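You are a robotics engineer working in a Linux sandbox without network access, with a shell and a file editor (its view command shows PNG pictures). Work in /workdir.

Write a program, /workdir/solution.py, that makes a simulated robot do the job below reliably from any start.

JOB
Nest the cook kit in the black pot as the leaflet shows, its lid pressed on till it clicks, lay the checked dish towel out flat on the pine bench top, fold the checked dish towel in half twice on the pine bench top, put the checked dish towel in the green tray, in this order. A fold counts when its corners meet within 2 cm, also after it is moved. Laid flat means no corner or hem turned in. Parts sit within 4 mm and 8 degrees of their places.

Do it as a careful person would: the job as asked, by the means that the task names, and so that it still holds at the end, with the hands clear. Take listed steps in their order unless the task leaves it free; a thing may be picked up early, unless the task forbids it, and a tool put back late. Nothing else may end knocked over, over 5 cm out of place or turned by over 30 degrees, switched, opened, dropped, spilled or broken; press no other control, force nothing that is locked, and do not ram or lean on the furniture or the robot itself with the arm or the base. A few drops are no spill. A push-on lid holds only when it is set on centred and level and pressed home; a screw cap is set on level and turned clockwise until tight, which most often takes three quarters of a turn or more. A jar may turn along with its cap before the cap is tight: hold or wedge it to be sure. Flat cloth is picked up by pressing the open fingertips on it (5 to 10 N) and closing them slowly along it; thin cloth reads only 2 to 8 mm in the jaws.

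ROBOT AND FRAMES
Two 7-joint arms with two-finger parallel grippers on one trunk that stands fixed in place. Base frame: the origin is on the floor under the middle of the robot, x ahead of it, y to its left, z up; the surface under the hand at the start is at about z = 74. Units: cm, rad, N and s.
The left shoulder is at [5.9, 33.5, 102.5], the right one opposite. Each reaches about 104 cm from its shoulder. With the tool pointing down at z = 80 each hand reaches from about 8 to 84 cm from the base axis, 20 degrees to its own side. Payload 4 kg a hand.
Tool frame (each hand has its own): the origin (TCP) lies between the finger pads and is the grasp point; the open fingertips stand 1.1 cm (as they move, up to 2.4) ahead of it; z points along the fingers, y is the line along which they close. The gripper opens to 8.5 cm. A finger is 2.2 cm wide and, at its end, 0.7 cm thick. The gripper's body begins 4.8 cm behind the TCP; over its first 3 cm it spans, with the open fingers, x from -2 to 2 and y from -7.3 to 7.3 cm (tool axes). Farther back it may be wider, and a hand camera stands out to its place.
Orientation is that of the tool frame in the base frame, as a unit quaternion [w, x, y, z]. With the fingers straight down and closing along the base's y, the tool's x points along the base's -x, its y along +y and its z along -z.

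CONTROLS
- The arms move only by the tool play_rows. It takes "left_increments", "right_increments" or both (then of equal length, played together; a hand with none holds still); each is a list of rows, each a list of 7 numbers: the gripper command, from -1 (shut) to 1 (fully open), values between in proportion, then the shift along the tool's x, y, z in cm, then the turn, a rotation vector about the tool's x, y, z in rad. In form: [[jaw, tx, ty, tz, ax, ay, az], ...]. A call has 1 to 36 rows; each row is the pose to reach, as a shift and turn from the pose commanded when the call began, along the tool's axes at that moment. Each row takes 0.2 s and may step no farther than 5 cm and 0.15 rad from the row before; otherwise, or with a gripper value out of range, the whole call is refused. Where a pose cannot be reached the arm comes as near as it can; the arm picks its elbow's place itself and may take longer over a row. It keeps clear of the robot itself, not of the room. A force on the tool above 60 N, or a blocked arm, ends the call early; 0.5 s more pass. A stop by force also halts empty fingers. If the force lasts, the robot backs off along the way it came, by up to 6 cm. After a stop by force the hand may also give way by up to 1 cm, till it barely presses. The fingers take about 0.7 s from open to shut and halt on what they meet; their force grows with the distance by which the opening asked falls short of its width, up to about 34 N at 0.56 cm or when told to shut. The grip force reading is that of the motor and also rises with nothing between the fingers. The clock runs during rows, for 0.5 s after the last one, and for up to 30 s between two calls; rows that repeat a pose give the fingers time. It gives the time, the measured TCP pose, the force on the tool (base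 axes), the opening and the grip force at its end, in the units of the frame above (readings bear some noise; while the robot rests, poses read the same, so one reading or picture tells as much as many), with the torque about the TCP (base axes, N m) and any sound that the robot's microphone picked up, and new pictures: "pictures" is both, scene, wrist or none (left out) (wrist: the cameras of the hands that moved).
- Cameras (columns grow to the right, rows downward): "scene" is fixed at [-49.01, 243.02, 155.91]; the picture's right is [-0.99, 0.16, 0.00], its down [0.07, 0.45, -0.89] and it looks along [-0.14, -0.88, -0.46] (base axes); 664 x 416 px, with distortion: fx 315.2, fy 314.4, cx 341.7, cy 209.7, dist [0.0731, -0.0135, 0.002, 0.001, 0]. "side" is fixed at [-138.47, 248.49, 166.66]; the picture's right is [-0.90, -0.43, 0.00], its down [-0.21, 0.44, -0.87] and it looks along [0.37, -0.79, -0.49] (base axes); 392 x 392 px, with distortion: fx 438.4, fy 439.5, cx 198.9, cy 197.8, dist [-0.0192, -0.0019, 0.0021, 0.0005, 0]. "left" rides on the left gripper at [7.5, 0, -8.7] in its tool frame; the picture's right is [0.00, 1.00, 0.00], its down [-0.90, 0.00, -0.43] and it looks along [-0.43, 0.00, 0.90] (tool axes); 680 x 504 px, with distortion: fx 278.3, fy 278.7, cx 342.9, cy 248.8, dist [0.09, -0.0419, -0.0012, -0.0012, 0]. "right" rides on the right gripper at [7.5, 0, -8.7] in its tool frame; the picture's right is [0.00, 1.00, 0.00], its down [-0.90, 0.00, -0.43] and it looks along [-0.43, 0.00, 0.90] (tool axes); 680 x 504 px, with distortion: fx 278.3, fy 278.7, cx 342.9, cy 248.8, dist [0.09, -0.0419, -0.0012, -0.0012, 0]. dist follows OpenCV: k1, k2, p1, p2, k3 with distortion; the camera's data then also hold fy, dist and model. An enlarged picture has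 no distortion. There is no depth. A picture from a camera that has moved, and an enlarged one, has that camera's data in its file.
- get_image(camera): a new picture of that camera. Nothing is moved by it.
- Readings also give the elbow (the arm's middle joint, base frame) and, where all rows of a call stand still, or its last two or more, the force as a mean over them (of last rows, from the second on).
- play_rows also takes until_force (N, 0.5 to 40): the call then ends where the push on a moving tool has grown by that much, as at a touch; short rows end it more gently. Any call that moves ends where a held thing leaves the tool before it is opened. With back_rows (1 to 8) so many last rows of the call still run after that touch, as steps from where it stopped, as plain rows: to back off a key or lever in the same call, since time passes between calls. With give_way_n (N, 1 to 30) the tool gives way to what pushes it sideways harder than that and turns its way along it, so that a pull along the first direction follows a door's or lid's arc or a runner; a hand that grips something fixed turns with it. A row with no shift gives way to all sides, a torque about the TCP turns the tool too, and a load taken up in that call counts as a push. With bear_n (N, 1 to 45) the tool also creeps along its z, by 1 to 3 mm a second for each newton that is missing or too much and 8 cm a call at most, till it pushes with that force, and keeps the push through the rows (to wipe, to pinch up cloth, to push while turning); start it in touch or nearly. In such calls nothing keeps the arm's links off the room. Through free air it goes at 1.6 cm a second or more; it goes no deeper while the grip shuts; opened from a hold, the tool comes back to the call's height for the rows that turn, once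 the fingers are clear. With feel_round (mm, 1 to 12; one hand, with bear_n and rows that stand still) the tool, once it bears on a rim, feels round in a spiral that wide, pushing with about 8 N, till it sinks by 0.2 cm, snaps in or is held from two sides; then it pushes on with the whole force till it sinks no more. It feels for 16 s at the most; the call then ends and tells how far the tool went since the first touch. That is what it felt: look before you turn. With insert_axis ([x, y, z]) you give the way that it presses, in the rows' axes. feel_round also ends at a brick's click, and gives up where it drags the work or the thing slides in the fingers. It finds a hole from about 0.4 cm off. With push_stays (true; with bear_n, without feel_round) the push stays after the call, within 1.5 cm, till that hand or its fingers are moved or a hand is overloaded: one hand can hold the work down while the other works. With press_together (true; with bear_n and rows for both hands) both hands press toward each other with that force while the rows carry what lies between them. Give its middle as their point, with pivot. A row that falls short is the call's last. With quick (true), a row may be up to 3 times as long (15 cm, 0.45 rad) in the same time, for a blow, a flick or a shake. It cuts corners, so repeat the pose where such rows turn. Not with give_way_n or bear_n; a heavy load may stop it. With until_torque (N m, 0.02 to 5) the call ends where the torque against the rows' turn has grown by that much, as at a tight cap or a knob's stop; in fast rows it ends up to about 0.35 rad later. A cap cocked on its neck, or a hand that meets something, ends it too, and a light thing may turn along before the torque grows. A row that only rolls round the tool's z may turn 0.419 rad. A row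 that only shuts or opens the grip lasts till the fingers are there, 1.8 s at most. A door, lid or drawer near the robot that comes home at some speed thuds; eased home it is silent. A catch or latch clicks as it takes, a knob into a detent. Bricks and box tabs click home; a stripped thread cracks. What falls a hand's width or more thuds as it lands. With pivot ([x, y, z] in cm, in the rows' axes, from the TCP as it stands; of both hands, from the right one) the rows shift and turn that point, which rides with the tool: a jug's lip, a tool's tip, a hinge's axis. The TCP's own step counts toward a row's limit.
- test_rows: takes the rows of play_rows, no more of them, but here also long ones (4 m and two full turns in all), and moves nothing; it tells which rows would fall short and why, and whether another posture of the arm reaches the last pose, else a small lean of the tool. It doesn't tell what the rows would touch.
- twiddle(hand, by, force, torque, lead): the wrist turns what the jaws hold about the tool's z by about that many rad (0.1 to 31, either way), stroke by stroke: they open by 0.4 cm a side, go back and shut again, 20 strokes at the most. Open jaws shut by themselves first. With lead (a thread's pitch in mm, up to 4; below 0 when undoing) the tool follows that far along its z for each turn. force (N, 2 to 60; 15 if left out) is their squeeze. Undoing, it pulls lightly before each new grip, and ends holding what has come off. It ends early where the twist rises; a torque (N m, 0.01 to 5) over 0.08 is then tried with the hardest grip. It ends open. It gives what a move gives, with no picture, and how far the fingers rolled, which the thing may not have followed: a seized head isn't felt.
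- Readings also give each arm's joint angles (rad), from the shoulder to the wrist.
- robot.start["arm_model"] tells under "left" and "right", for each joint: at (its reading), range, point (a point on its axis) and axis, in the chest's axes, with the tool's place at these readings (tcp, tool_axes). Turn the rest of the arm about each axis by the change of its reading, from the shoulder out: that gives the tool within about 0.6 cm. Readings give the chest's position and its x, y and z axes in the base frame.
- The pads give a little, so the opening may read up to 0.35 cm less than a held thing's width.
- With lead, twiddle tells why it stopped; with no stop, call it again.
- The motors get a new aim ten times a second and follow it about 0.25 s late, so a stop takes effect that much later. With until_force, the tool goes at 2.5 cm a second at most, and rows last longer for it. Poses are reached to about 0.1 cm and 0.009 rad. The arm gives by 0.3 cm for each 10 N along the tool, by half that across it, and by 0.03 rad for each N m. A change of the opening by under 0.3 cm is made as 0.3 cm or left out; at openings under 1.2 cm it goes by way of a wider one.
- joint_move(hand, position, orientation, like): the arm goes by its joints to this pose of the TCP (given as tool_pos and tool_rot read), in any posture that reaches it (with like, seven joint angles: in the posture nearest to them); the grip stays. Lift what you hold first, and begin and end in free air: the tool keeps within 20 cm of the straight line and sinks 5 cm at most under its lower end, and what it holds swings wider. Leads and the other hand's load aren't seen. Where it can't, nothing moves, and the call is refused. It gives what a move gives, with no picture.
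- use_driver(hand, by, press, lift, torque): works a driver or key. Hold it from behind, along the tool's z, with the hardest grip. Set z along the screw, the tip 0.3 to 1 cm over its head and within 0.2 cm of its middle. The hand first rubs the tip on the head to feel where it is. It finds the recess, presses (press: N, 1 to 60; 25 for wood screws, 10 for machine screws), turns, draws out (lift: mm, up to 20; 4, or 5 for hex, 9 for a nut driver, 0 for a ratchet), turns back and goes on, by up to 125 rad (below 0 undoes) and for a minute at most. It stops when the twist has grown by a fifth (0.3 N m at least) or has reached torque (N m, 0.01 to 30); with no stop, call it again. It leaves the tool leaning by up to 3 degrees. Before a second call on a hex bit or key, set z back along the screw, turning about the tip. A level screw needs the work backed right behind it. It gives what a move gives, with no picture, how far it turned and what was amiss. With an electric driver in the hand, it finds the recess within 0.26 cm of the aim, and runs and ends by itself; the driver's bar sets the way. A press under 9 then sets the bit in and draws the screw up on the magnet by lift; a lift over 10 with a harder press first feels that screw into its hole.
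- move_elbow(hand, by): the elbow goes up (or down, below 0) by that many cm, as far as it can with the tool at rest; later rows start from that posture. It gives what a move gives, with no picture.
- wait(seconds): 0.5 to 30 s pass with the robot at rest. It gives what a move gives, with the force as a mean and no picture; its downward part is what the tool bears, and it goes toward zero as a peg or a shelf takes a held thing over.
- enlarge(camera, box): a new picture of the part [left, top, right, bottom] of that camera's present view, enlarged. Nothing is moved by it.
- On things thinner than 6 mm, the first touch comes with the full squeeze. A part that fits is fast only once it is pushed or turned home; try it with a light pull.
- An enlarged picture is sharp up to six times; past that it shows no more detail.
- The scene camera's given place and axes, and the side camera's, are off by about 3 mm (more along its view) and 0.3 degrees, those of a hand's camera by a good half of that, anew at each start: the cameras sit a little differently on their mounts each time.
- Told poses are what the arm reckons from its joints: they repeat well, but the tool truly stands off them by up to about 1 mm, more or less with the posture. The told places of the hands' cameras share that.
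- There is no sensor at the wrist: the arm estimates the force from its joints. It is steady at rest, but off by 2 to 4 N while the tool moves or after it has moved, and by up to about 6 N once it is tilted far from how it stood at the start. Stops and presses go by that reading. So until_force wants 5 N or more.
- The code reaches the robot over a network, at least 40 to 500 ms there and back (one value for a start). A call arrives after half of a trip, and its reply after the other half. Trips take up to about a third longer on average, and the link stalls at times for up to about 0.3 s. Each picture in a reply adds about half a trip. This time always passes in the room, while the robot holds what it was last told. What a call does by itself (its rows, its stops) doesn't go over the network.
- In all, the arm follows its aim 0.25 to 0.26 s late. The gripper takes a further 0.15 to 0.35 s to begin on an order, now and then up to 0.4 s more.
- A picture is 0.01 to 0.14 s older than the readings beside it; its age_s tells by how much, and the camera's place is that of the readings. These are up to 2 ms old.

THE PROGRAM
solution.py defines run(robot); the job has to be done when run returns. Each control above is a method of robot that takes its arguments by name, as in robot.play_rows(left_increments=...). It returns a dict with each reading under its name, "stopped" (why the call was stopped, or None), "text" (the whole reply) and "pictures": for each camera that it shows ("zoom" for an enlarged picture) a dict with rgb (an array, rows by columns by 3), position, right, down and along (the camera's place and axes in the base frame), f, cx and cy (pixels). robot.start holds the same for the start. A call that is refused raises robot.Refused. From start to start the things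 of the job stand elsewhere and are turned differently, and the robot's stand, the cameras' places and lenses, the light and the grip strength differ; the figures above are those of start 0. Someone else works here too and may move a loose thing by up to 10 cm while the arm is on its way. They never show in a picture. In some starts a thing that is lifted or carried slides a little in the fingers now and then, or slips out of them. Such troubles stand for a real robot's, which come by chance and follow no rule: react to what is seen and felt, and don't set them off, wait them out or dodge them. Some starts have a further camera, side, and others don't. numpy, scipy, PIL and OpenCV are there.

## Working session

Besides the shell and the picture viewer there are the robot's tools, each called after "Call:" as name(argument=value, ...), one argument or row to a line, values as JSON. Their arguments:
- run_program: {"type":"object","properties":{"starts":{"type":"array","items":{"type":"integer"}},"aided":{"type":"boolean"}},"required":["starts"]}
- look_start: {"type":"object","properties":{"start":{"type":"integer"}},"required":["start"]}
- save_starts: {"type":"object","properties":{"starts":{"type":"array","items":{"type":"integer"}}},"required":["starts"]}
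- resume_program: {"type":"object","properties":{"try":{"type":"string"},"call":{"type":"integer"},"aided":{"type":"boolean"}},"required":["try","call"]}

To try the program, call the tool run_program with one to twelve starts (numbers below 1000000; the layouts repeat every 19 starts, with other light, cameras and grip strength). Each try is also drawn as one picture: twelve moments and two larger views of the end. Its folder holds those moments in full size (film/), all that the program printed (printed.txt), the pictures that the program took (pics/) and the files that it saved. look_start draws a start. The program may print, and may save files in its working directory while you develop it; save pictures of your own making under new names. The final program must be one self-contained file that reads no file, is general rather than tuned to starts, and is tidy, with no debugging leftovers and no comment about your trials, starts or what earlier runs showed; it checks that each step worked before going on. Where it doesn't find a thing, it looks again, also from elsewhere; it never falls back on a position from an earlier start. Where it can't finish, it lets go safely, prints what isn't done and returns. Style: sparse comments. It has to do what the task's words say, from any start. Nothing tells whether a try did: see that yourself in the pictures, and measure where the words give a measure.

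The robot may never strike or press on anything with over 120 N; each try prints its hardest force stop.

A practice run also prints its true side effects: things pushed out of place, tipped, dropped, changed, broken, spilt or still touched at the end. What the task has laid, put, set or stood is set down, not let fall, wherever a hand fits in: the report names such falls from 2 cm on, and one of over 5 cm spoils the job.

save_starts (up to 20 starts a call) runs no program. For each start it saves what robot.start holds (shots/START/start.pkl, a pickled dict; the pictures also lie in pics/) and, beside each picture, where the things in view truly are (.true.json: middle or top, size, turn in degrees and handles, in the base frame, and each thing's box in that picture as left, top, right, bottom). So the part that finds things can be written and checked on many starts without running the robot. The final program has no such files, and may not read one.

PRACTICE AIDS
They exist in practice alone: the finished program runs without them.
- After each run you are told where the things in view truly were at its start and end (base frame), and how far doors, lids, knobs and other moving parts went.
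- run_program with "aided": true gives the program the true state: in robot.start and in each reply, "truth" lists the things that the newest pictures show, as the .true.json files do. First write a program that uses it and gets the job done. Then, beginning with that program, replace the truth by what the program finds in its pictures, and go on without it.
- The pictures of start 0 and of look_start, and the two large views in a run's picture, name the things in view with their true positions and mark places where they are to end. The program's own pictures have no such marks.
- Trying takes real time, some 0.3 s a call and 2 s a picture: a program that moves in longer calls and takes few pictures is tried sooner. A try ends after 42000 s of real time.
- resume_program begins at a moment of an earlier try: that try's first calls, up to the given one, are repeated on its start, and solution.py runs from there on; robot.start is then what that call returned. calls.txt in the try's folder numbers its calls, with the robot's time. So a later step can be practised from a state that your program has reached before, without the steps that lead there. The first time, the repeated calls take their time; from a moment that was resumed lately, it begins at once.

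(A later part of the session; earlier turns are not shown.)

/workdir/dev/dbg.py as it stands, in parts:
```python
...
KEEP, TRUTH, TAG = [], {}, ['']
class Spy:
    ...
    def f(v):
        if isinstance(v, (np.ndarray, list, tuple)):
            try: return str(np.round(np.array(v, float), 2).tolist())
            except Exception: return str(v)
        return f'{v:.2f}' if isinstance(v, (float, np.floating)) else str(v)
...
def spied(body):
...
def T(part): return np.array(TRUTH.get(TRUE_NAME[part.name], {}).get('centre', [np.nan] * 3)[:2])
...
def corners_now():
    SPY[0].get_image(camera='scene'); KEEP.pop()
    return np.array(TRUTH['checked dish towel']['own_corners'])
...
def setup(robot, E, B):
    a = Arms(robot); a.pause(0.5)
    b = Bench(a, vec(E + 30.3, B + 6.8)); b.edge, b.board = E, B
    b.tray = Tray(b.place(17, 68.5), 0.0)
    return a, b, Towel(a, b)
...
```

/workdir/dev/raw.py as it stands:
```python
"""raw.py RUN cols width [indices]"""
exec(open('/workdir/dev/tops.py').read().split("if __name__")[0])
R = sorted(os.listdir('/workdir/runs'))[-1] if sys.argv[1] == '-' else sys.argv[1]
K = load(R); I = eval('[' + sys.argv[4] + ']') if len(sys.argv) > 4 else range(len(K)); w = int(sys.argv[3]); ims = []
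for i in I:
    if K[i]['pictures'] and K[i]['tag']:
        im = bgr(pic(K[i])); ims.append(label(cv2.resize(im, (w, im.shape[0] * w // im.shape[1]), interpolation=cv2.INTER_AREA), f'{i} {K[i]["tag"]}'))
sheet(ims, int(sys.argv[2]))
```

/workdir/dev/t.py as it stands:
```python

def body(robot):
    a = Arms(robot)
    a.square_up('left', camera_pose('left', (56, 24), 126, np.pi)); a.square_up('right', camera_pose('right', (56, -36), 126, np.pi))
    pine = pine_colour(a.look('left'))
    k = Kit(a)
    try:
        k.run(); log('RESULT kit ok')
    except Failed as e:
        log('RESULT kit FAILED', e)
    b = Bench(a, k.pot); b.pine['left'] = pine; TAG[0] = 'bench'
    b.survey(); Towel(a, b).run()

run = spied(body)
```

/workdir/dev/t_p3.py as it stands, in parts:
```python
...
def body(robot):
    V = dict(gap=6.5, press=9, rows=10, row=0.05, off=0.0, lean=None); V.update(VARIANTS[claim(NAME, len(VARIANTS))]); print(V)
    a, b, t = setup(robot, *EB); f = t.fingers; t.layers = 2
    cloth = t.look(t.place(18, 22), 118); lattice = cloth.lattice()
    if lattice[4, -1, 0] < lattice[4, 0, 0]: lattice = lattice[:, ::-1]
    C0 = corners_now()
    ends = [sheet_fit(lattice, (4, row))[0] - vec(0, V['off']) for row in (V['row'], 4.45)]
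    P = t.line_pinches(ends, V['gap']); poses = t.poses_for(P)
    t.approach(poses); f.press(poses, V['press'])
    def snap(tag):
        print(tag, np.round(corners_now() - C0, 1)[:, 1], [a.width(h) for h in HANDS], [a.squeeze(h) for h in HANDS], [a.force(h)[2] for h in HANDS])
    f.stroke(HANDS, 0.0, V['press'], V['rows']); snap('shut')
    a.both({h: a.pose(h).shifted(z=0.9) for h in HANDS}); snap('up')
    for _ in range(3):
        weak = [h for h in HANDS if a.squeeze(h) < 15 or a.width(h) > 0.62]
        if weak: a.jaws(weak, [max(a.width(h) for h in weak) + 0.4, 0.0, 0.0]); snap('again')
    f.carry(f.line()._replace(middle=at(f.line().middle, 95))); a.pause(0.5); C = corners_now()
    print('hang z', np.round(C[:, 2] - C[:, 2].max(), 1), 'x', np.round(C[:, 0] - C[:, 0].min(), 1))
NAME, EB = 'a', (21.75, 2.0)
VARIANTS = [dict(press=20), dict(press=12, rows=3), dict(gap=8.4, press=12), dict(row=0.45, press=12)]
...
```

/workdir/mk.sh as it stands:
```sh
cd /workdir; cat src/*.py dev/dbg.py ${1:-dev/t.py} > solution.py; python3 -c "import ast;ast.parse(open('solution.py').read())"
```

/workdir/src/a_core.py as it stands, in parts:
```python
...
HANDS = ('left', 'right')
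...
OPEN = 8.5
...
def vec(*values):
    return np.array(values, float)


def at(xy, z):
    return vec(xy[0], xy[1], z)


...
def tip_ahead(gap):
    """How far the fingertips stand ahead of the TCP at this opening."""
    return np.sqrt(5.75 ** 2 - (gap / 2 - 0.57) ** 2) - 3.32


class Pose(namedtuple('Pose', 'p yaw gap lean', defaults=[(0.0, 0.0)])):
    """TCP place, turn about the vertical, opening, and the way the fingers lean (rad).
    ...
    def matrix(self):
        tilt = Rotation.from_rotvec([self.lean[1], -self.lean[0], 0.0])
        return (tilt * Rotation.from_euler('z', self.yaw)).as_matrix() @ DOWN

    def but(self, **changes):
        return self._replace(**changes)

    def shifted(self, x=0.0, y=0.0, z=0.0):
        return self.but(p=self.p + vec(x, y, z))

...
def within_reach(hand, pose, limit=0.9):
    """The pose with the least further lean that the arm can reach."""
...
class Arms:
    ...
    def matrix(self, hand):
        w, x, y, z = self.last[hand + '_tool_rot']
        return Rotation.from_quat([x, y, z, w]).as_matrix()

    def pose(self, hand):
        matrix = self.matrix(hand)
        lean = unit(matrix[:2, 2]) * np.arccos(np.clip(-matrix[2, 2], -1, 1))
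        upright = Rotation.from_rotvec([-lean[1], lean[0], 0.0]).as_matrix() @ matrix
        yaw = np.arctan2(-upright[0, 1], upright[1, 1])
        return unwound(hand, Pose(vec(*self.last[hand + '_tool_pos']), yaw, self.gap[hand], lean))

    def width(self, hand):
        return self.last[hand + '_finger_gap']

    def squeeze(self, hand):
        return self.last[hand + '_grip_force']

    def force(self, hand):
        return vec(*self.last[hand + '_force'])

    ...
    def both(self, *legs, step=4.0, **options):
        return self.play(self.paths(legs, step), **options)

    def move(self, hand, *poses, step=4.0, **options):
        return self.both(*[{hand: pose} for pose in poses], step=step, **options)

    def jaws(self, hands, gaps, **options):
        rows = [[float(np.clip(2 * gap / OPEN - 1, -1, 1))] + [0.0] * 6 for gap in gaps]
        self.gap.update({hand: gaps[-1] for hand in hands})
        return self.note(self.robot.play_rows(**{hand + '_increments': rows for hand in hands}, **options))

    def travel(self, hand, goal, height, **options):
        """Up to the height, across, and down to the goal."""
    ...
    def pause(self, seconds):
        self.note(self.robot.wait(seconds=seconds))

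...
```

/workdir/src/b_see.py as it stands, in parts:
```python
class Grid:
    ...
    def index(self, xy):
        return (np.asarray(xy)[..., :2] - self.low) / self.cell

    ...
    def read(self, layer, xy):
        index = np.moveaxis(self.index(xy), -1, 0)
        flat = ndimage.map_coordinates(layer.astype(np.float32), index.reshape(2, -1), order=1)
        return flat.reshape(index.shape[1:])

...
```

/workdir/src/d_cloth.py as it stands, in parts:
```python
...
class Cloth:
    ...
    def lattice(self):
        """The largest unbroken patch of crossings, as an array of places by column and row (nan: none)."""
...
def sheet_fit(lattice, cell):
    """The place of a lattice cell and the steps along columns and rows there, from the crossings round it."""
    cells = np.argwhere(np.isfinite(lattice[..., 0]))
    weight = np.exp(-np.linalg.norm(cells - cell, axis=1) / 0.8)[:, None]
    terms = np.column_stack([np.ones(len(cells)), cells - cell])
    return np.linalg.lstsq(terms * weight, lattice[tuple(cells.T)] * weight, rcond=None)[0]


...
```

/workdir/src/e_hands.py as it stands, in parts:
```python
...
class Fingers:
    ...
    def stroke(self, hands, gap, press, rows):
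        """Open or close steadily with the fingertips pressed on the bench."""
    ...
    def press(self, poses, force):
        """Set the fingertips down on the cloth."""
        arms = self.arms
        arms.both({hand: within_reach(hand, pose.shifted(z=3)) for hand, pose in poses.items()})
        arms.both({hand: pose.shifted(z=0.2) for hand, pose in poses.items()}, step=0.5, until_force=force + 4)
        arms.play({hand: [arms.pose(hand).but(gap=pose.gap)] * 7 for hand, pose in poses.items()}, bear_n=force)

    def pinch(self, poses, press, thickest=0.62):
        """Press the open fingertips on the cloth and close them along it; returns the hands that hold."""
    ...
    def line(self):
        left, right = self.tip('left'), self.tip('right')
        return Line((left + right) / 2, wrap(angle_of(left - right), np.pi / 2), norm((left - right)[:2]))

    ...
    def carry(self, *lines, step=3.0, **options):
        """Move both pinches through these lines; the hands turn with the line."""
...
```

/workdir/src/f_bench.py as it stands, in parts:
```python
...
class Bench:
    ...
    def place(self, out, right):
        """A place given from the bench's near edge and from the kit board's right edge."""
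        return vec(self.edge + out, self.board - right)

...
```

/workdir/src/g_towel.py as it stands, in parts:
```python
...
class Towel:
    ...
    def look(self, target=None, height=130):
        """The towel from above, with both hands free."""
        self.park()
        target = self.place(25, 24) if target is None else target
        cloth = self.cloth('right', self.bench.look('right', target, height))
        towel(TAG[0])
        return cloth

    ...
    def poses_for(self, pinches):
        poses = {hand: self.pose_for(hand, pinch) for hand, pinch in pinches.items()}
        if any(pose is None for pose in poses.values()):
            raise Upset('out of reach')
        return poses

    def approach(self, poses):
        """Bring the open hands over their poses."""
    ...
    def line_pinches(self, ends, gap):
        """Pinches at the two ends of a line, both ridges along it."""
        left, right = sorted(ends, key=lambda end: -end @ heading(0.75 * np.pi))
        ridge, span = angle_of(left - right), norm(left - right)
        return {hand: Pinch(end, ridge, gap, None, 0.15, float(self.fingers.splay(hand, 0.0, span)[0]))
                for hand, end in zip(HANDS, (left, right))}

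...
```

```bash
cd /workdir && python3 - <<'EOF'
s = open('dev/t_p3.py').read()
s = s.replace("[a.force(h)[2] for h in HANDS])", "[float(a.force(h)[2]) for h in HANDS])")
old = s[s.index("    f.stroke(HANDS, 0.0"):s.index("    f.carry(f.line()")]
s = s.replace(old, """    f.stroke(HANDS, V['stages'][0], V['press'], V['rows']); snap('first')
    for g in V['stages'][1:]:
        a.jaws(HANDS, [g] * 4, bear_n=V['press']); snap('g%.2f' % g)
    a.both({h: a.pose(h).shifted(z=2.0) for h in HANDS}); snap('up')
""")
s = s[:s.index("NAME, EB")] + """NAME, EB = 'b', (21.75, 2.0)
VARIANTS = [dict(press=20, stages=[1.1, 0.7, 0.35, 0.0]), dict(press=28, gap=5.4, stages=[0.7, 0.0]), dict(press=20, gap=4.0, stages=[0.7, 0.0])]
run = spied(body)
"""
open('dev/t_p3.py', 'w').write(s)
EOF
sh mk.sh dev/t_p3.py
```

```text
(no output)
```

Call:
resume_program(
  try="072_start120",
  call=231,
  aided=true,
)

```text
start 120: the program ran to its end; ended at 532 s after 22 calls; force stops 0; side effects: camp tray was pushed out of place; camp towel is still touched; picture: runs/078_start120/film.png
truly, at the start (base frame, cm): windscreen ring middle [52.2, 21.5, 77.7], turned -166.0 degrees; brass dish middle [29.2, 27.1, 75.9], turned 143.0 degrees; purple can stove middle [41.5, 24.5, 77.2], turned -90.0 degrees; orange flame cover middle [41.3, 7.5, 76.7], turned -90.0 degrees; white fuel measure middle [40.5, 16.2, 75.7], turned -90.0 degrees; billy lid middle [31.3, 10.0, 76.3], turned -90.0 degrees; checked dish towel middle [52.2, -15.7, 76.6], its own corners [[53.8, -29.5, 74.1], [48.5, -17.7, 74.1], [58.5, -6.3, 74.1], [48.2, -20.0, 77.8]], 16% lying open; pine bench top top [61.5, -20.5, 74.0], turned 90.0 degrees; camp tray top [43.7, -54.5, 74.4], turned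 -82.0 degrees; black billy pot middle [52.3, 8.8, 78.8], turned -90.0 degrees; cook kit board middle [42.5, 16.0, 75.0], turned -90.0 degrees; green tray middle [43.7, -54.5, 75.5], turned -82.0 degrees; cook kit leaflet middle [88.7, -26.8, 87.3], turned -91.0 degrees
truly, at the end (base frame, cm): billy lid middle [52.6, 8.7, 83.4], turned -90.0 degrees; checked dish towel middle [39.5, -21.9, 88.3], its own corners [[30.2, -21.8, 78.4], [29.5, -20.3, 80.2], [29.2, -19.0, 80.5], [29.8, -21.8, 80.4]], 7% lying open; pine bench top top [61.5, -20.5, 74.0], turned 90.0 degrees; camp tray top [38.7, -66.5, 74.4], turned -90.0 degrees; black billy pot middle [52.6, 8.7, 78.8], turned -90.0 degrees; cook kit leaflet middle [88.7, -26.8, 87.3], turned -91.0 degrees; cook kit board middle [42.5, 16.0, 75.0], turned -90.0 degrees
{'gap': 6.5, 'press': 20, 'rows': 10, 'row': 0.05, 'off': 0.0, 'lean': None, 'stages': [1.1, 0.7, 0.35, 0.0]}
first [ 2.1 -3.6 -3.4  2.1] [1.05, 1.05] [1.3, 3.2] [20.3, 18.0]
g0.70 [ 2.2 -3.7 -3.5  2.2] [0.59, 0.73] [10.3, 6.0] [20.9, 21.3]
g0.35 [ 2.2 -3.7 -3.5  2.2] [0.59, 0.59] [9.8, 8.6] [19.3, 19.7]
g0.00 [ 2.2 -3.7 -3.5  2.2] [0.59, 0.45] [10.4, 30.5] [19.2, 20.6]
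up [ 2.6 -3.2 -3.   2.9] [0.38, 0.45] [31.0, 30.7] [-0.8, 0.3]
hang z [-2.1 -0.3  0.  -0.1] x [1.  0.3 0.  0.5]
```

Call:
resume_program(
  try="072_start120",
  call=231,
  aided=true,
)

```text
start 120: the program ran to its end; ended at 522 s after 18 calls; force stops 0; side effects: camp tray was pushed out of place; camp towel is still touched; picture: runs/079_start120/film.png
truly, at the start (base frame, cm): windscreen ring middle [52.2, 21.5, 77.7], turned -166.0 degrees; brass dish middle [29.2, 27.1, 75.9], turned 143.0 degrees; purple can stove middle [41.5, 24.5, 77.2], turned -90.0 degrees; orange flame cover middle [41.3, 7.5, 76.7], turned -90.0 degrees; white fuel measure middle [40.5, 16.2, 75.7], turned -90.0 degrees; billy lid middle [31.3, 10.0, 76.3], turned -90.0 degrees; checked dish towel middle [52.2, -15.7, 76.6], its own corners [[53.8, -29.5, 74.1], [48.5, -17.7, 74.1], [58.5, -6.3, 74.1], [48.2, -20.0, 77.8]], 16% lying open; pine bench top top [61.5, -20.5, 74.0], turned 90.0 degrees; camp tray top [43.7, -54.5, 74.4], turned -82.0 degrees; black billy pot middle [52.3, 8.8, 78.8], turned -90.0 degrees; cook kit board middle [42.5, 16.0, 75.0], turned -90.0 degrees; green tray middle [43.7, -54.5, 75.5], turned -82.0 degrees; cook kit leaflet middle [88.7, -26.8, 87.3], turned -91.0 degrees
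truly, at the end (base frame, cm): billy lid middle [52.6, 8.7, 83.4], turned -90.0 degrees; checked dish towel middle [40.0, -21.8, 87.6], its own corners [[30.6, -23.2, 76.8], [30.3, -21.8, 79.6], [30.1, -20.5, 79.8], [29.6, -23.4, 79.6]], 6% lying open; pine bench top top [61.5, -20.5, 74.0], turned 90.0 degrees; camp tray top [38.7, -66.5, 74.4], turned -90.0 degrees; black billy pot middle [52.6, 8.7, 78.8], turned -90.0 degrees; cook kit leaflet middle [88.7, -26.8, 87.3], turned -91.0 degrees; green camp t-shirt middle [71.1, -56.0, 77.5], its own corners (two of the hem, then the upper outer ends) [[79.2, -56.5, 74.2], [71.6, -58.3, 74.1], [69.5, -46.2, 74.1], [77.2, -63.3, 74.3]], the middle of its top edge [61.9, -50.7, 74.2], 17% lying open; cook kit board middle [42.5, 16.0, 75.0], turned -90.0 degrees
{'gap': 5.4, 'press': 28, 'rows': 10, 'row': 0.05, 'off': 0.0, 'lean': None, 'stages': [0.7, 0.0]}
first [ 1.2 -2.3 -2.2  1.2] [1.5, 1.68] [0.3, 0.1] [1.1, 3.2]
g0.00 [ 1.2 -3.3 -3.2  1.3] [0.73, 0.35] [26.9, 30.6] [28.1, 29.3]
up [ 1.2 -3.3 -3.2  1.7] [0.63, 0.32] [24.6, 30.4] [1.5, 0.1]
hang z [-3.  -0.2  0.  -0.1] x [1.  0.7 0.5 0. ]
```

Call:
resume_program(
  try="072_start120",
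  call=231,
  aided=true,
)

```text
start 120: the program ran to its end; ended at 526 s after 18 calls; force stops 0; side effects: camp tray was pushed out of place; camp towel is still touched; picture: runs/080_start120/film.png
truly, at the start (base frame, cm): windscreen ring middle [52.2, 21.5, 77.7], turned -166.0 degrees; brass dish middle [29.2, 27.1, 75.9], turned 143.0 degrees; purple can stove middle [41.5, 24.5, 77.2], turned -90.0 degrees; orange flame cover middle [41.3, 7.5, 76.7], turned -90.0 degrees; white fuel measure middle [40.5, 16.2, 75.7], turned -90.0 degrees; billy lid middle [31.3, 10.0, 76.3], turned -90.0 degrees; checked dish towel middle [52.2, -15.7, 76.6], its own corners [[53.8, -29.5, 74.1], [48.5, -17.7, 74.1], [58.5, -6.3, 74.1], [48.2, -20.0, 77.8]], 16% lying open; pine bench top top [61.5, -20.5, 74.0], turned 90.0 degrees; camp tray top [43.7, -54.5, 74.4], turned -82.0 degrees; black billy pot middle [52.3, 8.8, 78.8], turned -90.0 degrees; cook kit board middle [42.5, 16.0, 75.0], turned -90.0 degrees; green tray middle [43.7, -54.5, 75.5], turned -82.0 degrees; cook kit leaflet middle [88.7, -26.8, 87.3], turned -91.0 degrees
truly, at the end (base frame, cm): billy lid middle [52.6, 8.7, 83.4], turned -90.0 degrees; checked dish towel middle [41.4, -21.8, 85.7], its own corners [[36.8, -26.6, 74.1], [38.0, -20.1, 74.1], [29.1, -19.9, 78.6], [29.9, -21.9, 79.0]], 10% lying open; pine bench top top [61.5, -20.5, 74.0], turned 90.0 degrees; camp tray top [38.7, -66.5, 74.4], turned -90.0 degrees; black billy pot middle [52.6, 8.7, 78.8], turned -90.0 degrees; cook kit leaflet middle [88.7, -26.8, 87.3], turned -91.0 degrees; green camp t-shirt middle [71.1, -56.0, 77.5], its own corners (two of the hem, then the upper outer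 ends) [[79.2, -56.5, 74.2], [71.6, -58.3, 74.1], [69.5, -46.2, 74.1], [77.2, -63.3, 74.3]], the middle of its top edge [61.9, -50.7, 74.2], 17% lying open
{'gap': 4.0, 'press': 20, 'rows': 10, 'row': 0.05, 'off': 0.0, 'lean': None, 'stages': [0.7, 0.0]}
first [ 1.  -2.6 -2.4  1. ] [0.66, 0.84] [3.9, 6.8] [20.7, 20.8]
g0.00 [ 1.  -2.6 -2.4  1. ] [0.66, 0.35] [3.4, 30.8] [20.9, 19.9]
up [ 1.6 -1.7 -1.5  1.6] [0.24, 0.35] [29.9, 31.0] [-0.5, 0.9]
hang z [-4.9 -4.9 -0.4  0. ] x [7.7 8.9 0.  1. ]
```

```bash
cd /workdir && cat > dev/t_p4.py <<'EOF'

def claim(name, n):
    for i in range(n):
        try:
            os.mkdir('/tmp/claim_%s_%d' % (name, i)); return i
        except FileExistsError: pass
    return _random.SystemRandom().randrange(n)
def body(robot):
    V = dict(press=18, row=0.05, off=0.0); V.update(VARIANTS[claim(NAME, len(VARIANTS))]); print(V)
    a, b, t = setup(robot, *EB); f = t.fingers; t.layers = 2
    cloth = t.look(t.place(18, 22), 118); lattice = cloth.lattice()
    if lattice[4, -1, 0] < lattice[4, 0, 0]: lattice = lattice[:, ::-1]
    C0 = corners_now()
    ends = [sheet_fit(lattice, (4, row))[0] - vec(0, V['off']) for row in (V['row'], 4.45)]
    poses = t.poses_for(t.line_pinches(ends, V['stages'][0][0]))
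    poses['left'] = poses['left'].but(yaw=poses['left'].yaw - np.pi)
    a.travel('left', within_reach('left', poses['left'].shifted(x=-3, y=20, z=16)), 96)
    t.approach(poses)
    def snap(tag):
        TAG[0] = tag; a.look('left', (245, 230, 435, 371)); print(tag, np.round(corners_now() - C0, 1)[:, 1], [a.width(h) for h in HANDS], [a.squeeze(h) for h in HANDS])
    for gaps in V['stages']:
        if gaps is not V['stages'][0]: a.both({h: a.pose(h).shifted(z=0.9) for h in HANDS})
        poses = {h: p.but(gap=gaps[0], p=p.p + p.matrix[:, 2] * (tip_ahead(p.gap) - tip_ahead(gaps[0]))) for h, p in poses.items()}
        f.press(poses, V['press'])
        for g0, g in zip(gaps, gaps[1:]):
            f.stroke(HANDS, g, V['press'], max(2, int((g0 - g) / 0.6))); snap('g%.1f' % g)
    a.both({h: a.pose(h).shifted(z=2.0) for h in HANDS}); snap('up')
    f.carry(f.line()._replace(middle=at(f.line().middle, 95))); a.pause(0.5); C = corners_now(); snap('hang')
    print('hang z', np.round(C[:, 2] - C[:, 2].max(), 1), 'x', np.round(C[:, 0] - C[:, 0].min(), 1))
NAME, EB = 'c', (21.75, 2.0)
VARIANTS = [dict(stages=[(8.4, 6.4, 4.4, 3.0, 1.8, 0.9, 0.0)]), dict(stages=[(8.4, 4.0), (7.0, 4.4, 3.0, 1.6, 0.0)])]
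run = spied(body)
EOF
sh mk.sh dev/t_p4.py
```

```text
(no output)
```

Call:
resume_program(
  try="072_start120",
  call=231,
  aided=true,
)

```text
start 120: the program ran to its end; ended at 541 s after 37 calls; force stops 0; side effects: camp tray was pushed out of place; camp towel is still touched; picture: runs/081_start120/film.png
truly, at the start (base frame, cm): windscreen ring middle [52.2, 21.5, 77.7], turned -166.0 degrees; brass dish middle [29.2, 27.1, 75.9], turned 143.0 degrees; purple can stove middle [41.5, 24.5, 77.2], turned -90.0 degrees; orange flame cover middle [41.3, 7.5, 76.7], turned -90.0 degrees; white fuel measure middle [40.5, 16.2, 75.7], turned -90.0 degrees; billy lid middle [31.3, 10.0, 76.3], turned -90.0 degrees; checked dish towel middle [52.2, -15.7, 76.6], its own corners [[53.8, -29.5, 74.1], [48.5, -17.7, 74.1], [58.5, -6.3, 74.1], [48.2, -20.0, 77.8]], 16% lying open; pine bench top top [61.5, -20.5, 74.0], turned 90.0 degrees; camp tray top [43.7, -54.5, 74.4], turned -82.0 degrees; black billy pot middle [52.3, 8.8, 78.8], turned -90.0 degrees; cook kit board middle [42.5, 16.0, 75.0], turned -90.0 degrees; green tray middle [43.7, -54.5, 75.5], turned -82.0 degrees; cook kit leaflet middle [88.7, -26.8, 87.3], turned -91.0 degrees
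truly, at the end (base frame, cm): billy lid middle [52.6, 8.7, 83.4], turned -90.0 degrees; checked dish towel middle [39.3, -21.6, 88.4], its own corners [[29.3, -22.7, 78.1], [29.6, -21.7, 80.8], [28.9, -19.6, 81.5], [28.4, -22.9, 80.3]], 5% lying open; pine bench top top [61.5, -20.5, 74.0], turned 90.0 degrees; camp tray top [38.7, -66.5, 74.4], turned -90.0 degrees; black billy pot middle [52.6, 8.7, 78.8], turned -90.0 degrees; cook kit leaflet middle [88.7, -26.8, 87.3], turned -91.0 degrees; cook kit board middle [42.5, 16.0, 75.0], turned -90.0 degrees; green camp t-shirt middle [71.1, -56.0, 77.5], its own corners (two of the hem, then the upper outer ends) [[79.2, -56.5, 74.2], [71.6, -58.3, 74.1], [69.5, -46.2, 74.1], [77.2, -63.3, 74.3]], the middle of its top edge [61.9, -50.7, 74.2], 17% lying open
{'press': 18, 'row': 0.05, 'off': 0.0, 'stages': [(8.4, 6.4, 4.4, 3.0, 1.8, 0.9, 0.0)]}
g6.4 [ 0.6 -1.6 -1.5  0.6] [6.68, 6.68] [8.1, 6.0]
g4.4 [ 1.6 -2.9 -2.7  1.6] [4.27, 4.27] [4.8, 4.3]
g3.0 [ 2.5 -3.2 -3.   2.5] [2.87, 2.76] [3.2, 2.5]
g1.8 [ 3.1 -3.8 -3.6  3.1] [1.75, 1.75] [4.4, 2.8]
g0.9 [ 3.1 -4.  -3.7  3.4] [1.15, 0.88] [14.1, 4.1]
g0.0 [ 3.1 -4.  -3.8  3.4] [1.05, 0.45] [30.4, 30.7]
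up [ 2.7 -4.  -3.7  2.9] [0.88, 0.45] [30.5, 30.8]
hang [ 17.3 -17.4 -15.4  16.4] [0.84, 0.45] [30.3, 30.5]
hang z [-3.5 -0.7  0.  -1.2] x [0.9 1.2 0.5 0. ]
```

```bash
cd /workdir && python3 dev/raw.py - 4 330 "*range(2,10)"
```

```text
(no output)
```

View /workdir/v/o.png

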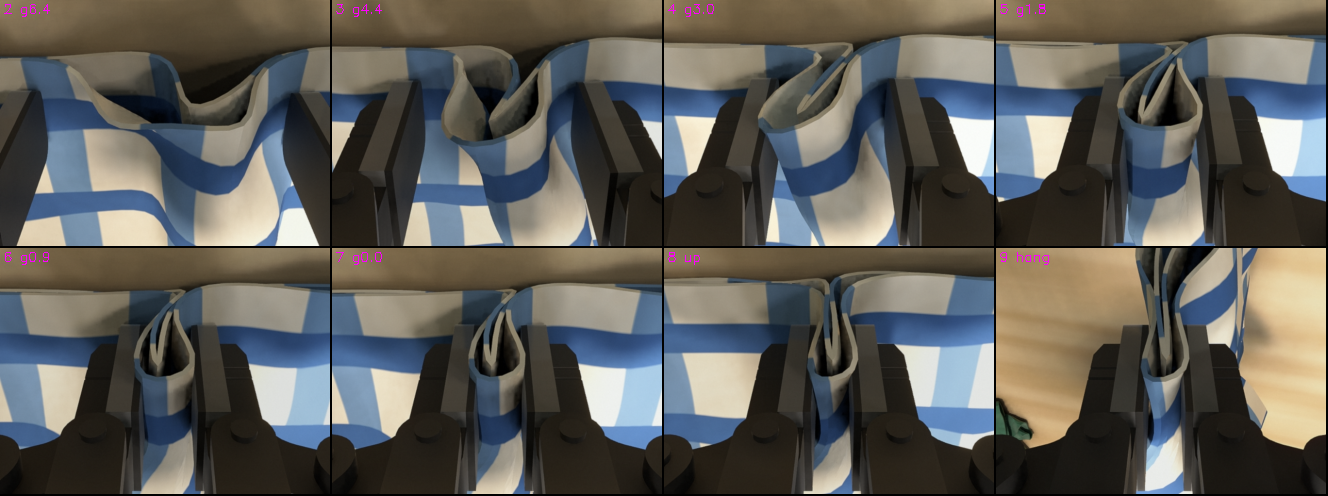

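```bash
cd /workdir && cat > dev/t_p5.py <<'EOF'

def body(robot):
    a, b, t = setup(robot, *EB); f = t.fingers; t.layers = 2
    cloth = t.look(t.place(18, 22), 118); lattice = cloth.lattice()
    if lattice[4, -1, 0] < lattice[4, 0, 0]: lattice = lattice[:, ::-1]
    ends = [sheet_fit(lattice, (4, row))[0] for row in (0.05, 4.45)]
    P = t.poses_for(t.line_pinches(ends, 6.5))['left']; P = P.but(yaw=P.yaw - np.pi); h = 'left'
    a.travel('right', within_reach('right', Pose(at(t.place(22, 64), 112), np.pi, OPEN)), 96)
    a.travel(h, within_reach(h, P.shifted(x=-3, y=20, z=16)), 96); t.approach({h: P})
    for gap, press, off, bias, dx in TRIALS:
        C0 = corners_now()
        f.press({h: P.but(gap=gap, p=P.p + vec(0, off, 0) + P.matrix[:, 2] * (tip_ahead(P.gap) - tip_ahead(gap)))}, press)
        y0 = a.pose(h).p[1]; F = a.force(h)
        if bias or dx: a.move(h, a.pose(h).shifted(x=dx, y=bias), a.pose(h).shifted(x=dx, y=bias), bear_n=press, step=0.4)
        y1 = a.pose(h).p[1]; F1 = a.force(h)
        f.stroke([h], gap - 1.8, press, 3); TAG[0] = str((gap, press, off, bias, dx)); a.look(h, (245, 230, 435, 325))
        print(TAG[0], np.round([y0 - P.p[1] - off, y1 - y0, a.pose(h).p[1] - y1], 2), F[1], F1[1], np.round(corners_now() - C0, 1)[:, 1])
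        f.stroke([h], gap + 0.2, press, 3)
EB = (21.75, 2.0)
TRIALS = [(6.5, 15, 0, 0, 0), (6.5, 15, 0, 0.5, 0), (6.5, 15, 0, 1.0, 0), (6.5, 15, 0, 0, -0.6), (6.5, 6, 0, 0, 0), (5.2, 15, 0, 0.5, 0), (4.0, 15, 0, 0.5, 0), (6.5, 15, 0.7, 0, 0)]
run = spied(body)
EOF
sh mk.sh dev/t_p5.py
```

```text
(no output)
```

Call:
resume_program(
  try="072_start120",
  call=231,
  aided=true,
)

```text
start 120: the program ran to its end; ended at 612 s after 77 calls; force stops 0; side effects: camp tray was pushed out of place; camp towel is still touched; picture: runs/082_start120/film.png
truly, at the start (base frame, cm): windscreen ring middle [52.2, 21.5, 77.7], turned -166.0 degrees; brass dish middle [29.2, 27.1, 75.9], turned 143.0 degrees; purple can stove middle [41.5, 24.5, 77.2], turned -90.0 degrees; orange flame cover middle [41.3, 7.5, 76.7], turned -90.0 degrees; white fuel measure middle [40.5, 16.2, 75.7], turned -90.0 degrees; billy lid middle [31.3, 10.0, 76.3], turned -90.0 degrees; checked dish towel middle [52.2, -15.7, 76.6], its own corners [[53.8, -29.5, 74.1], [48.5, -17.7, 74.1], [58.5, -6.3, 74.1], [48.2, -20.0, 77.8]], 16% lying open; pine bench top top [61.5, -20.5, 74.0], turned 90.0 degrees; camp tray top [43.7, -54.5, 74.4], turned -82.0 degrees; black billy pot middle [52.3, 8.8, 78.8], turned -90.0 degrees; cook kit board middle [42.5, 16.0, 75.0], turned -90.0 degrees; green tray middle [43.7, -54.5, 75.5], turned -82.0 degrees; cook kit leaflet middle [88.7, -26.8, 87.3], turned -91.0 degrees
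truly, at the end (base frame, cm): billy lid middle [52.6, 8.7, 83.4], turned -90.0 degrees; checked dish towel middle [39.3, -21.6, 74.3], its own corners [[27.7, -36.8, 74.1], [28.7, -6.2, 74.1], [28.4, -5.8, 74.2], [27.7, -36.1, 74.2]], 48% lying open; pine bench top top [61.5, -20.5, 74.0], turned 90.0 degrees; camp tray top [38.7, -66.5, 74.4], turned -90.0 degrees; black billy pot middle [52.6, 8.7, 78.8], turned -90.0 degrees; green tray middle [38.7, -66.5, 75.5], turned -90.0 degrees; cook kit board middle [42.5, 16.0, 75.0], turned -90.0 degrees; wind gauge board middle [53.5, -20.5, 42.5], turned -90.0 degrees; green camp t-shirt middle [71.1, -56.0, 77.5], its own corners (two of the hem, then the upper outer ends) [[79.2, -56.5, 74.2], [71.6, -58.3, 74.1], [69.5, -46.2, 74.1], [77.2, -63.3, 74.3]], the middle of its top edge [61.9, -50.7, 74.2], 17% lying open
(6.5, 15, 0, 0, 0) [-0.23  0.   -0.13] 2.2 2.2 [ 0.6 -1.3 -1.2  0.6]
(6.5, 15, 0, 0.5, 0) [-0.23  0.2  -0.02] 1.4 -2.1 [ 0.5 -0.4 -0.5  0.5]
(6.5, 15, 0, 1.0, 0) [-0.25  0.58  0.04] 1.1 -5.4 [ 1.3 -0.6 -0.6  1.3]
(6.5, 15, 0, 0, -0.6) [-0.24  0.   -0.07] 2.9 2.6 [ 0.4 -1.  -1.1  0.4]
(6.5, 6, 0, 0, 0) [-0.08  0.    0.01] 1.1 1.1 [ 0.6 -0.7 -0.8  0.6]
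(5.2, 15, 0, 0.5, 0) [-0.22  0.26  0.15] 1.9 -2.0 [ 0.9 -0.5 -0.5  1. ]
(4.0, 15, 0, 0.5, 0) [-0.21  0.27  0.08] 2.9 -0.2 [ 1.  -0.7 -0.7  1. ]
(6.5, 15, 0.7, 0, 0) [-0.22  0.   -0.1 ] 1.7 1.7 [ 0.4 -0.7 -0.7  0.4]
```

```bash
cd /workdir && python3 dev/raw.py - 4 330 "*range(2,10)"
```

```text
(no output)
```

View /workdir/v/o.png

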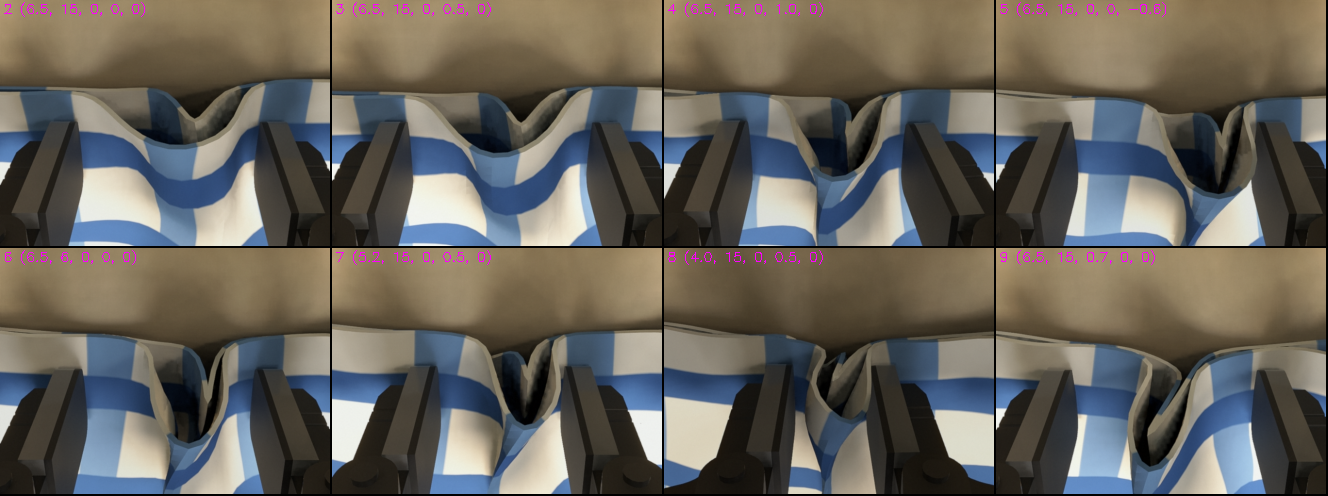

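```bash
cd /workdir && python3 - <<'EOF'
s = open('dev/t_p4.py').read()
s = s[:s.index("NAME, EB")] + """NAME, EB = 'd', (21.75, 2.0)
VARIANTS = [dict(press=16, off=0.1, stages=[(4.0, 2.6, 0.9), (4.8, 4.7, 3.0, 1.6, 0.0)])]
run = spied(body)
"""
s = s.replace("        f.press(poses, V['press'])\n", "        f.press(poses, V['press'])\n        a.both({h: a.pose(h).shifted(y=0.4 * (h == 'left')) for h in HANDS}, bear_n=V['press'])\n")
s = s.replace("            f.stroke(HANDS, g, V['press'], max(2, int((g0 - g) / 0.6))); snap", "            if g0 - g > 0.3: f.stroke(HANDS, g, V['press'], max(2, int((g0 - g) / 0.6)))\n            snap")
open('dev/t_p4.py', 'w').write(s)
EOF
sh mk.sh dev/t_p4.py
```

```text
(no output)
```

Call:
resume_program(
  try="072_start120",
  call=231,
  aided=true,
)

```text
start 120: the program ran to its end; ended at 554 s after 42 calls; force stops 0; side effects: camp tray was pushed out of place; camp towel is still touched; picture: runs/083_start120/film.png
truly, at the start (base frame, cm): windscreen ring middle [52.2, 21.5, 77.7], turned -166.0 degrees; brass dish middle [29.2, 27.1, 75.9], turned 143.0 degrees; purple can stove middle [41.5, 24.5, 77.2], turned -90.0 degrees; orange flame cover middle [41.3, 7.5, 76.7], turned -90.0 degrees; white fuel measure middle [40.5, 16.2, 75.7], turned -90.0 degrees; billy lid middle [31.3, 10.0, 76.3], turned -90.0 degrees; checked dish towel middle [52.2, -15.7, 76.6], its own corners [[53.8, -29.5, 74.1], [48.5, -17.7, 74.1], [58.5, -6.3, 74.1], [48.2, -20.0, 77.8]], 16% lying open; pine bench top top [61.5, -20.5, 74.0], turned 90.0 degrees; camp tray top [43.7, -54.5, 74.4], turned -82.0 degrees; black billy pot middle [52.3, 8.8, 78.8], turned -90.0 degrees; cook kit board middle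 [42.5, 16.0, 75.0], turned -90.0 degrees; green tray middle [43.7, -54.5, 75.5], turned -82.0 degrees; cook kit leaflet middle [88.7, -26.8, 87.3], turned -91.0 degrees
truly, at the end (base frame, cm): billy lid middle [52.6, 8.7, 83.4], turned -90.0 degrees; checked dish towel middle [39.2, -21.4, 88.8], its own corners [[29.6, -20.9, 80.0], [29.9, -19.5, 79.6], [28.8, -18.4, 80.6], [29.1, -22.0, 81.7]], 6% lying open; pine bench top top [61.5, -20.5, 74.0], turned 90.0 degrees; camp tray top [38.7, -66.5, 74.4], turned -90.0 degrees; black billy pot middle [52.6, 8.7, 78.8], turned -90.0 degrees; cook kit leaflet middle [88.7, -26.8, 87.3], turned -91.0 degrees; cook kit board middle [42.5, 16.0, 75.0], turned -90.0 degrees; green camp t-shirt middle [71.1, -56.0, 77.5], its own corners (two of the hem, then the upper outer ends) [[79.2, -56.5, 74.2], [71.6, -58.3, 74.1], [69.5, -46.2, 74.1], [77.2, -63.3, 74.3]], the middle of its top edge [61.9, -50.7, 74.2], 17% lying open
{'press': 16, 'row': 0.05, 'off': 0.1, 'stages': [(4.0, 2.6, 0.9), (4.8, 4.7, 3.0, 1.6, 0.0)]}
g2.6 [ 1.2 -0.9 -0.9  1.2] [2.62, 2.42] [0.9, 2.7]
g0.9 [ 1.7 -1.4 -1.6  1.7] [0.77, 0.66] [3.0, 3.6]
g4.7 [ 2.  -0.6 -0.9  2. ] [4.97, 4.83] [3.4, 2.5]
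g3.0 [ 2.7 -1.  -1.8  2.7] [3.01, 3.08] [2.9, 3.1]
g1.6 [ 3.5 -1.4 -2.7  3.5] [1.57, 1.5] [4.5, 2.3]
g0.0 [ 3.8 -1.7 -3.4  3.8] [0.84, 0.63] [9.4, 6.3]
up [ 5.1 -1.4 -3.   5.3] [0.45, 0.35] [30.8, 31.0]
hang [ 18.9 -15.4 -14.5  17. ] [0.45, 0.35] [30.5, 30.9]
hang z [-1.7 -2.1 -1.1  0. ] x [0.8 1.1 0.  0.3]
```

```bash
cd /workdir && python3 dev/raw.py - 4 330 "*range(2,10)"
```

```text
(no output)
```

View /workdir/v/o.png

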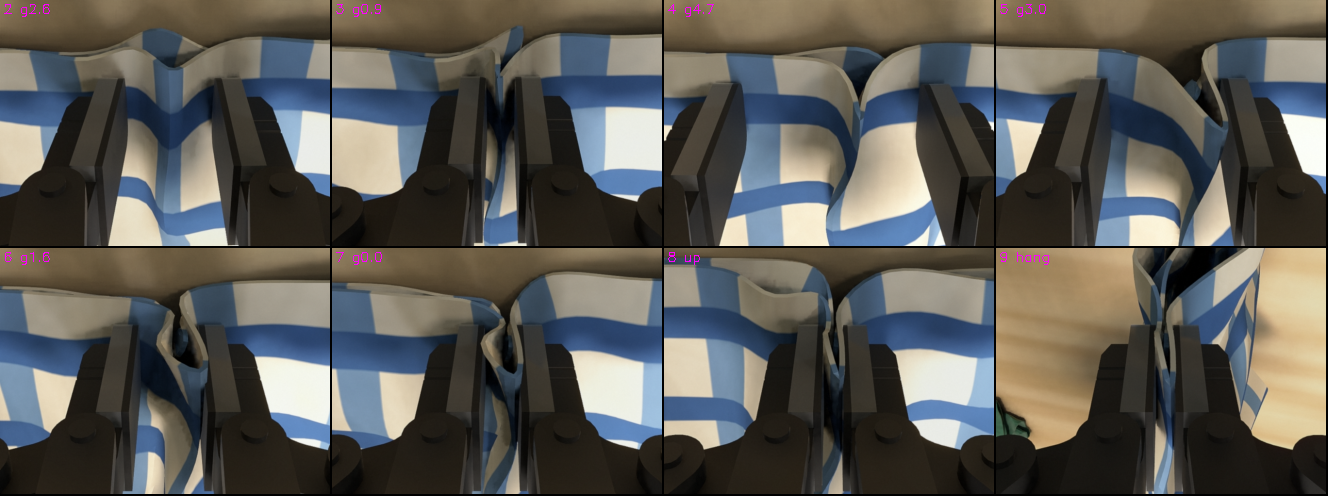

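```bash
cd /workdir && cat > dev/t_p6.py <<'EOF'

def claim(name, n):
    for i in range(n):
        try:
            os.mkdir('/tmp/claim_%s_%d' % (name, i)); return i
        except FileExistsError: pass
    return _random.SystemRandom().randrange(n)
def body(robot):
    V = dict(press=16, row=0.05, off=0.0, gap=6.5, lift=0); V.update(VARIANTS[claim(NAME, len(VARIANTS))]); print(V)
    a, b, t = setup(robot, *EB); f = t.fingers; t.layers = 2
    cloth = t.look(t.place(18, 22), 118); lattice = cloth.lattice()
    if lattice[4, -1, 0] < lattice[4, 0, 0]: lattice = lattice[:, ::-1]
    C0 = corners_now()
    ends = [sheet_fit(lattice, (4, row))[0] - vec(0, V['off']) for row in (V['row'], 4.45)]
    P = t.line_pinches(ends, V['gap'])
    if V['row'] > 0.4: P = {h: p._replace(lean=p.lean * 1.5) for h, p in P.items()}
    poses = t.poses_for(P)
    poses['left'] = poses['left'].but(yaw=poses['left'].yaw - np.pi)
    a.travel('left', within_reach('left', poses['left'].shifted(x=-3, y=20, z=16)), 96)
    t.approach(poses)
    def snap(tag):
        TAG[0] = tag; a.look('left', (245, 200, 435, 341)); print(tag, np.round(corners_now() - C0, 1)[:, :2].T.tolist(), [a.width(h) for h in HANDS], [a.squeeze(h) for h in HANDS])
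    hands = HANDS
    if V['lift']:
        f.pinch({'right': poses['right']}, 9); hands = ['left']
        a.move('right', a.pose('right').shifted(x=-V['lift'] ** 2 / 40, z=V['lift']), step=1.5); snap('right')
    f.press({h: poses[h] for h in hands}, V['press'])
    a.move('left', a.pose('left').shifted(y=0.25), bear_n=V['press']); snap('pressed')
    for g in (V['gap'] - 1.8, 3.0, 1.6, 0.0):
        f.stroke(hands, g, V['press'], 3); snap('g%.1f' % g)
    a.both({h: a.pose(h).shifted(z=2.0) for h in hands}); snap('up')
    f.carry(f.line()._replace(middle=at(f.line().middle, 95))); a.pause(0.5); C = corners_now(); snap('hang')
    print('hang z', np.round(C[:, 2] - C[:, 2].max(), 1), 'x', np.round(C[:, 0] - C[:, 0].min(), 1))
NAME, EB = 'e', (21.75, 2.0)
VARIANTS = [dict(lift=5), dict(row=0.7)]
run = spied(body)
EOF
sh mk.sh dev/t_p6.py
```

```text
(no output)
```

Call:
resume_program(
  try="072_start120",
  call=231,
  aided=true,
)

```text
start 120: the program ran to its end; ended at 557 s after 43 calls; force stops 0; side effects: camp tray was pushed out of place; camp towel is still touched; picture: runs/084_start120/film.png
truly, at the start (base frame, cm): windscreen ring middle [52.2, 21.5, 77.7], turned -166.0 degrees; brass dish middle [29.2, 27.1, 75.9], turned 143.0 degrees; purple can stove middle [41.5, 24.5, 77.2], turned -90.0 degrees; orange flame cover middle [41.3, 7.5, 76.7], turned -90.0 degrees; white fuel measure middle [40.5, 16.2, 75.7], turned -90.0 degrees; billy lid middle [31.3, 10.0, 76.3], turned -90.0 degrees; checked dish towel middle [52.2, -15.7, 76.6], its own corners [[53.8, -29.5, 74.1], [48.5, -17.7, 74.1], [58.5, -6.3, 74.1], [48.2, -20.0, 77.8]], 16% lying open; pine bench top top [61.5, -20.5, 74.0], turned 90.0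 degrees; camp tray top [43.7, -54.5, 74.4], turned -82.0 degrees; black billy pot middle [52.3, 8.8, 78.8], turned -90.0 degrees; cook kit board middle [42.5, 16.0, 75.0], turned -90.0 degrees; green tray middle [43.7, -54.5, 75.5], turned -82.0 degrees; cook kit leaflet middle [88.7, -26.8, 87.3], turned -91.0 degrees
truly, at the end (base frame, cm): billy lid middle [52.6, 8.7, 83.4], turned -90.0 degrees; checked dish towel middle [39.3, -21.3, 88.5], its own corners [[30.1, -20.3, 79.2], [30.3, -20.3, 80.7], [29.0, -20.3, 80.5], [29.4, -21.8, 81.4]], 7% lying open; pine bench top top [61.5, -20.5, 74.0], turned 90.0 degrees; camp tray top [38.7, -66.5, 74.4], turned -90.0 degrees; black billy pot middle [52.6, 8.7, 78.8], turned -90.0 degrees; cook kit leaflet middle [88.7, -26.8, 87.3], turned -91.0 degrees; cook kit board middle [42.5, 16.0, 75.0], turned -90.0 degrees
{'press': 16, 'row': 0.05, 'off': 0.0, 'gap': 6.5, 'lift': 5}
right [[3.5, 3.3, 3.5, 3.4], [0.7, -0.6, -0.5, 0.6]] [6.51, 0.45] [0.0, 19.7]
pressed [[3.6, 3.4, 3.5, 3.4], [0.7, -0.7, -0.6, 0.6]] [6.65, 0.45] [5.4, 18.6]
g4.7 [[3.4, 3.0, 3.2, 3.3], [1.2, -1.4, -1.3, 1.1]] [4.79, 0.45] [5.0, 19.6]
g3.0 [[3.0, 2.3, 2.4, 2.8], [2.0, -2.5, -2.3, 2.0]] [2.97, 0.45] [3.9, 19.4]
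g1.6 [[2.5, 1.8, 2.0, 2.4], [2.6, -3.1, -3.0, 2.7]] [1.57, 0.45] [2.3, 19.3]
g0.0 [[2.2, 1.7, 1.8, 2.1], [2.9, -3.4, -3.2, 2.9]] [0.38, 0.45] [30.3, 20.0]
up [[2.1, 1.7, 1.9, 1.8], [3.1, -3.3, -3.2, 3.5]] [0.38, 0.45] [31.0, 19.3]
hang [[0.8, 0.9, 0.0, 0.3], [19.5, -16.2, -16.4, 17.2]] [0.38, 0.45] [31.3, 18.6]
hang z [-2.2 -0.7 -0.9  0. ] x [1.1 1.3 0.  0.4]
```

```bash
cd /workdir && python3 dev/raw.py - 4 330 "*range(2,10)"
```

```text
(no output)
```

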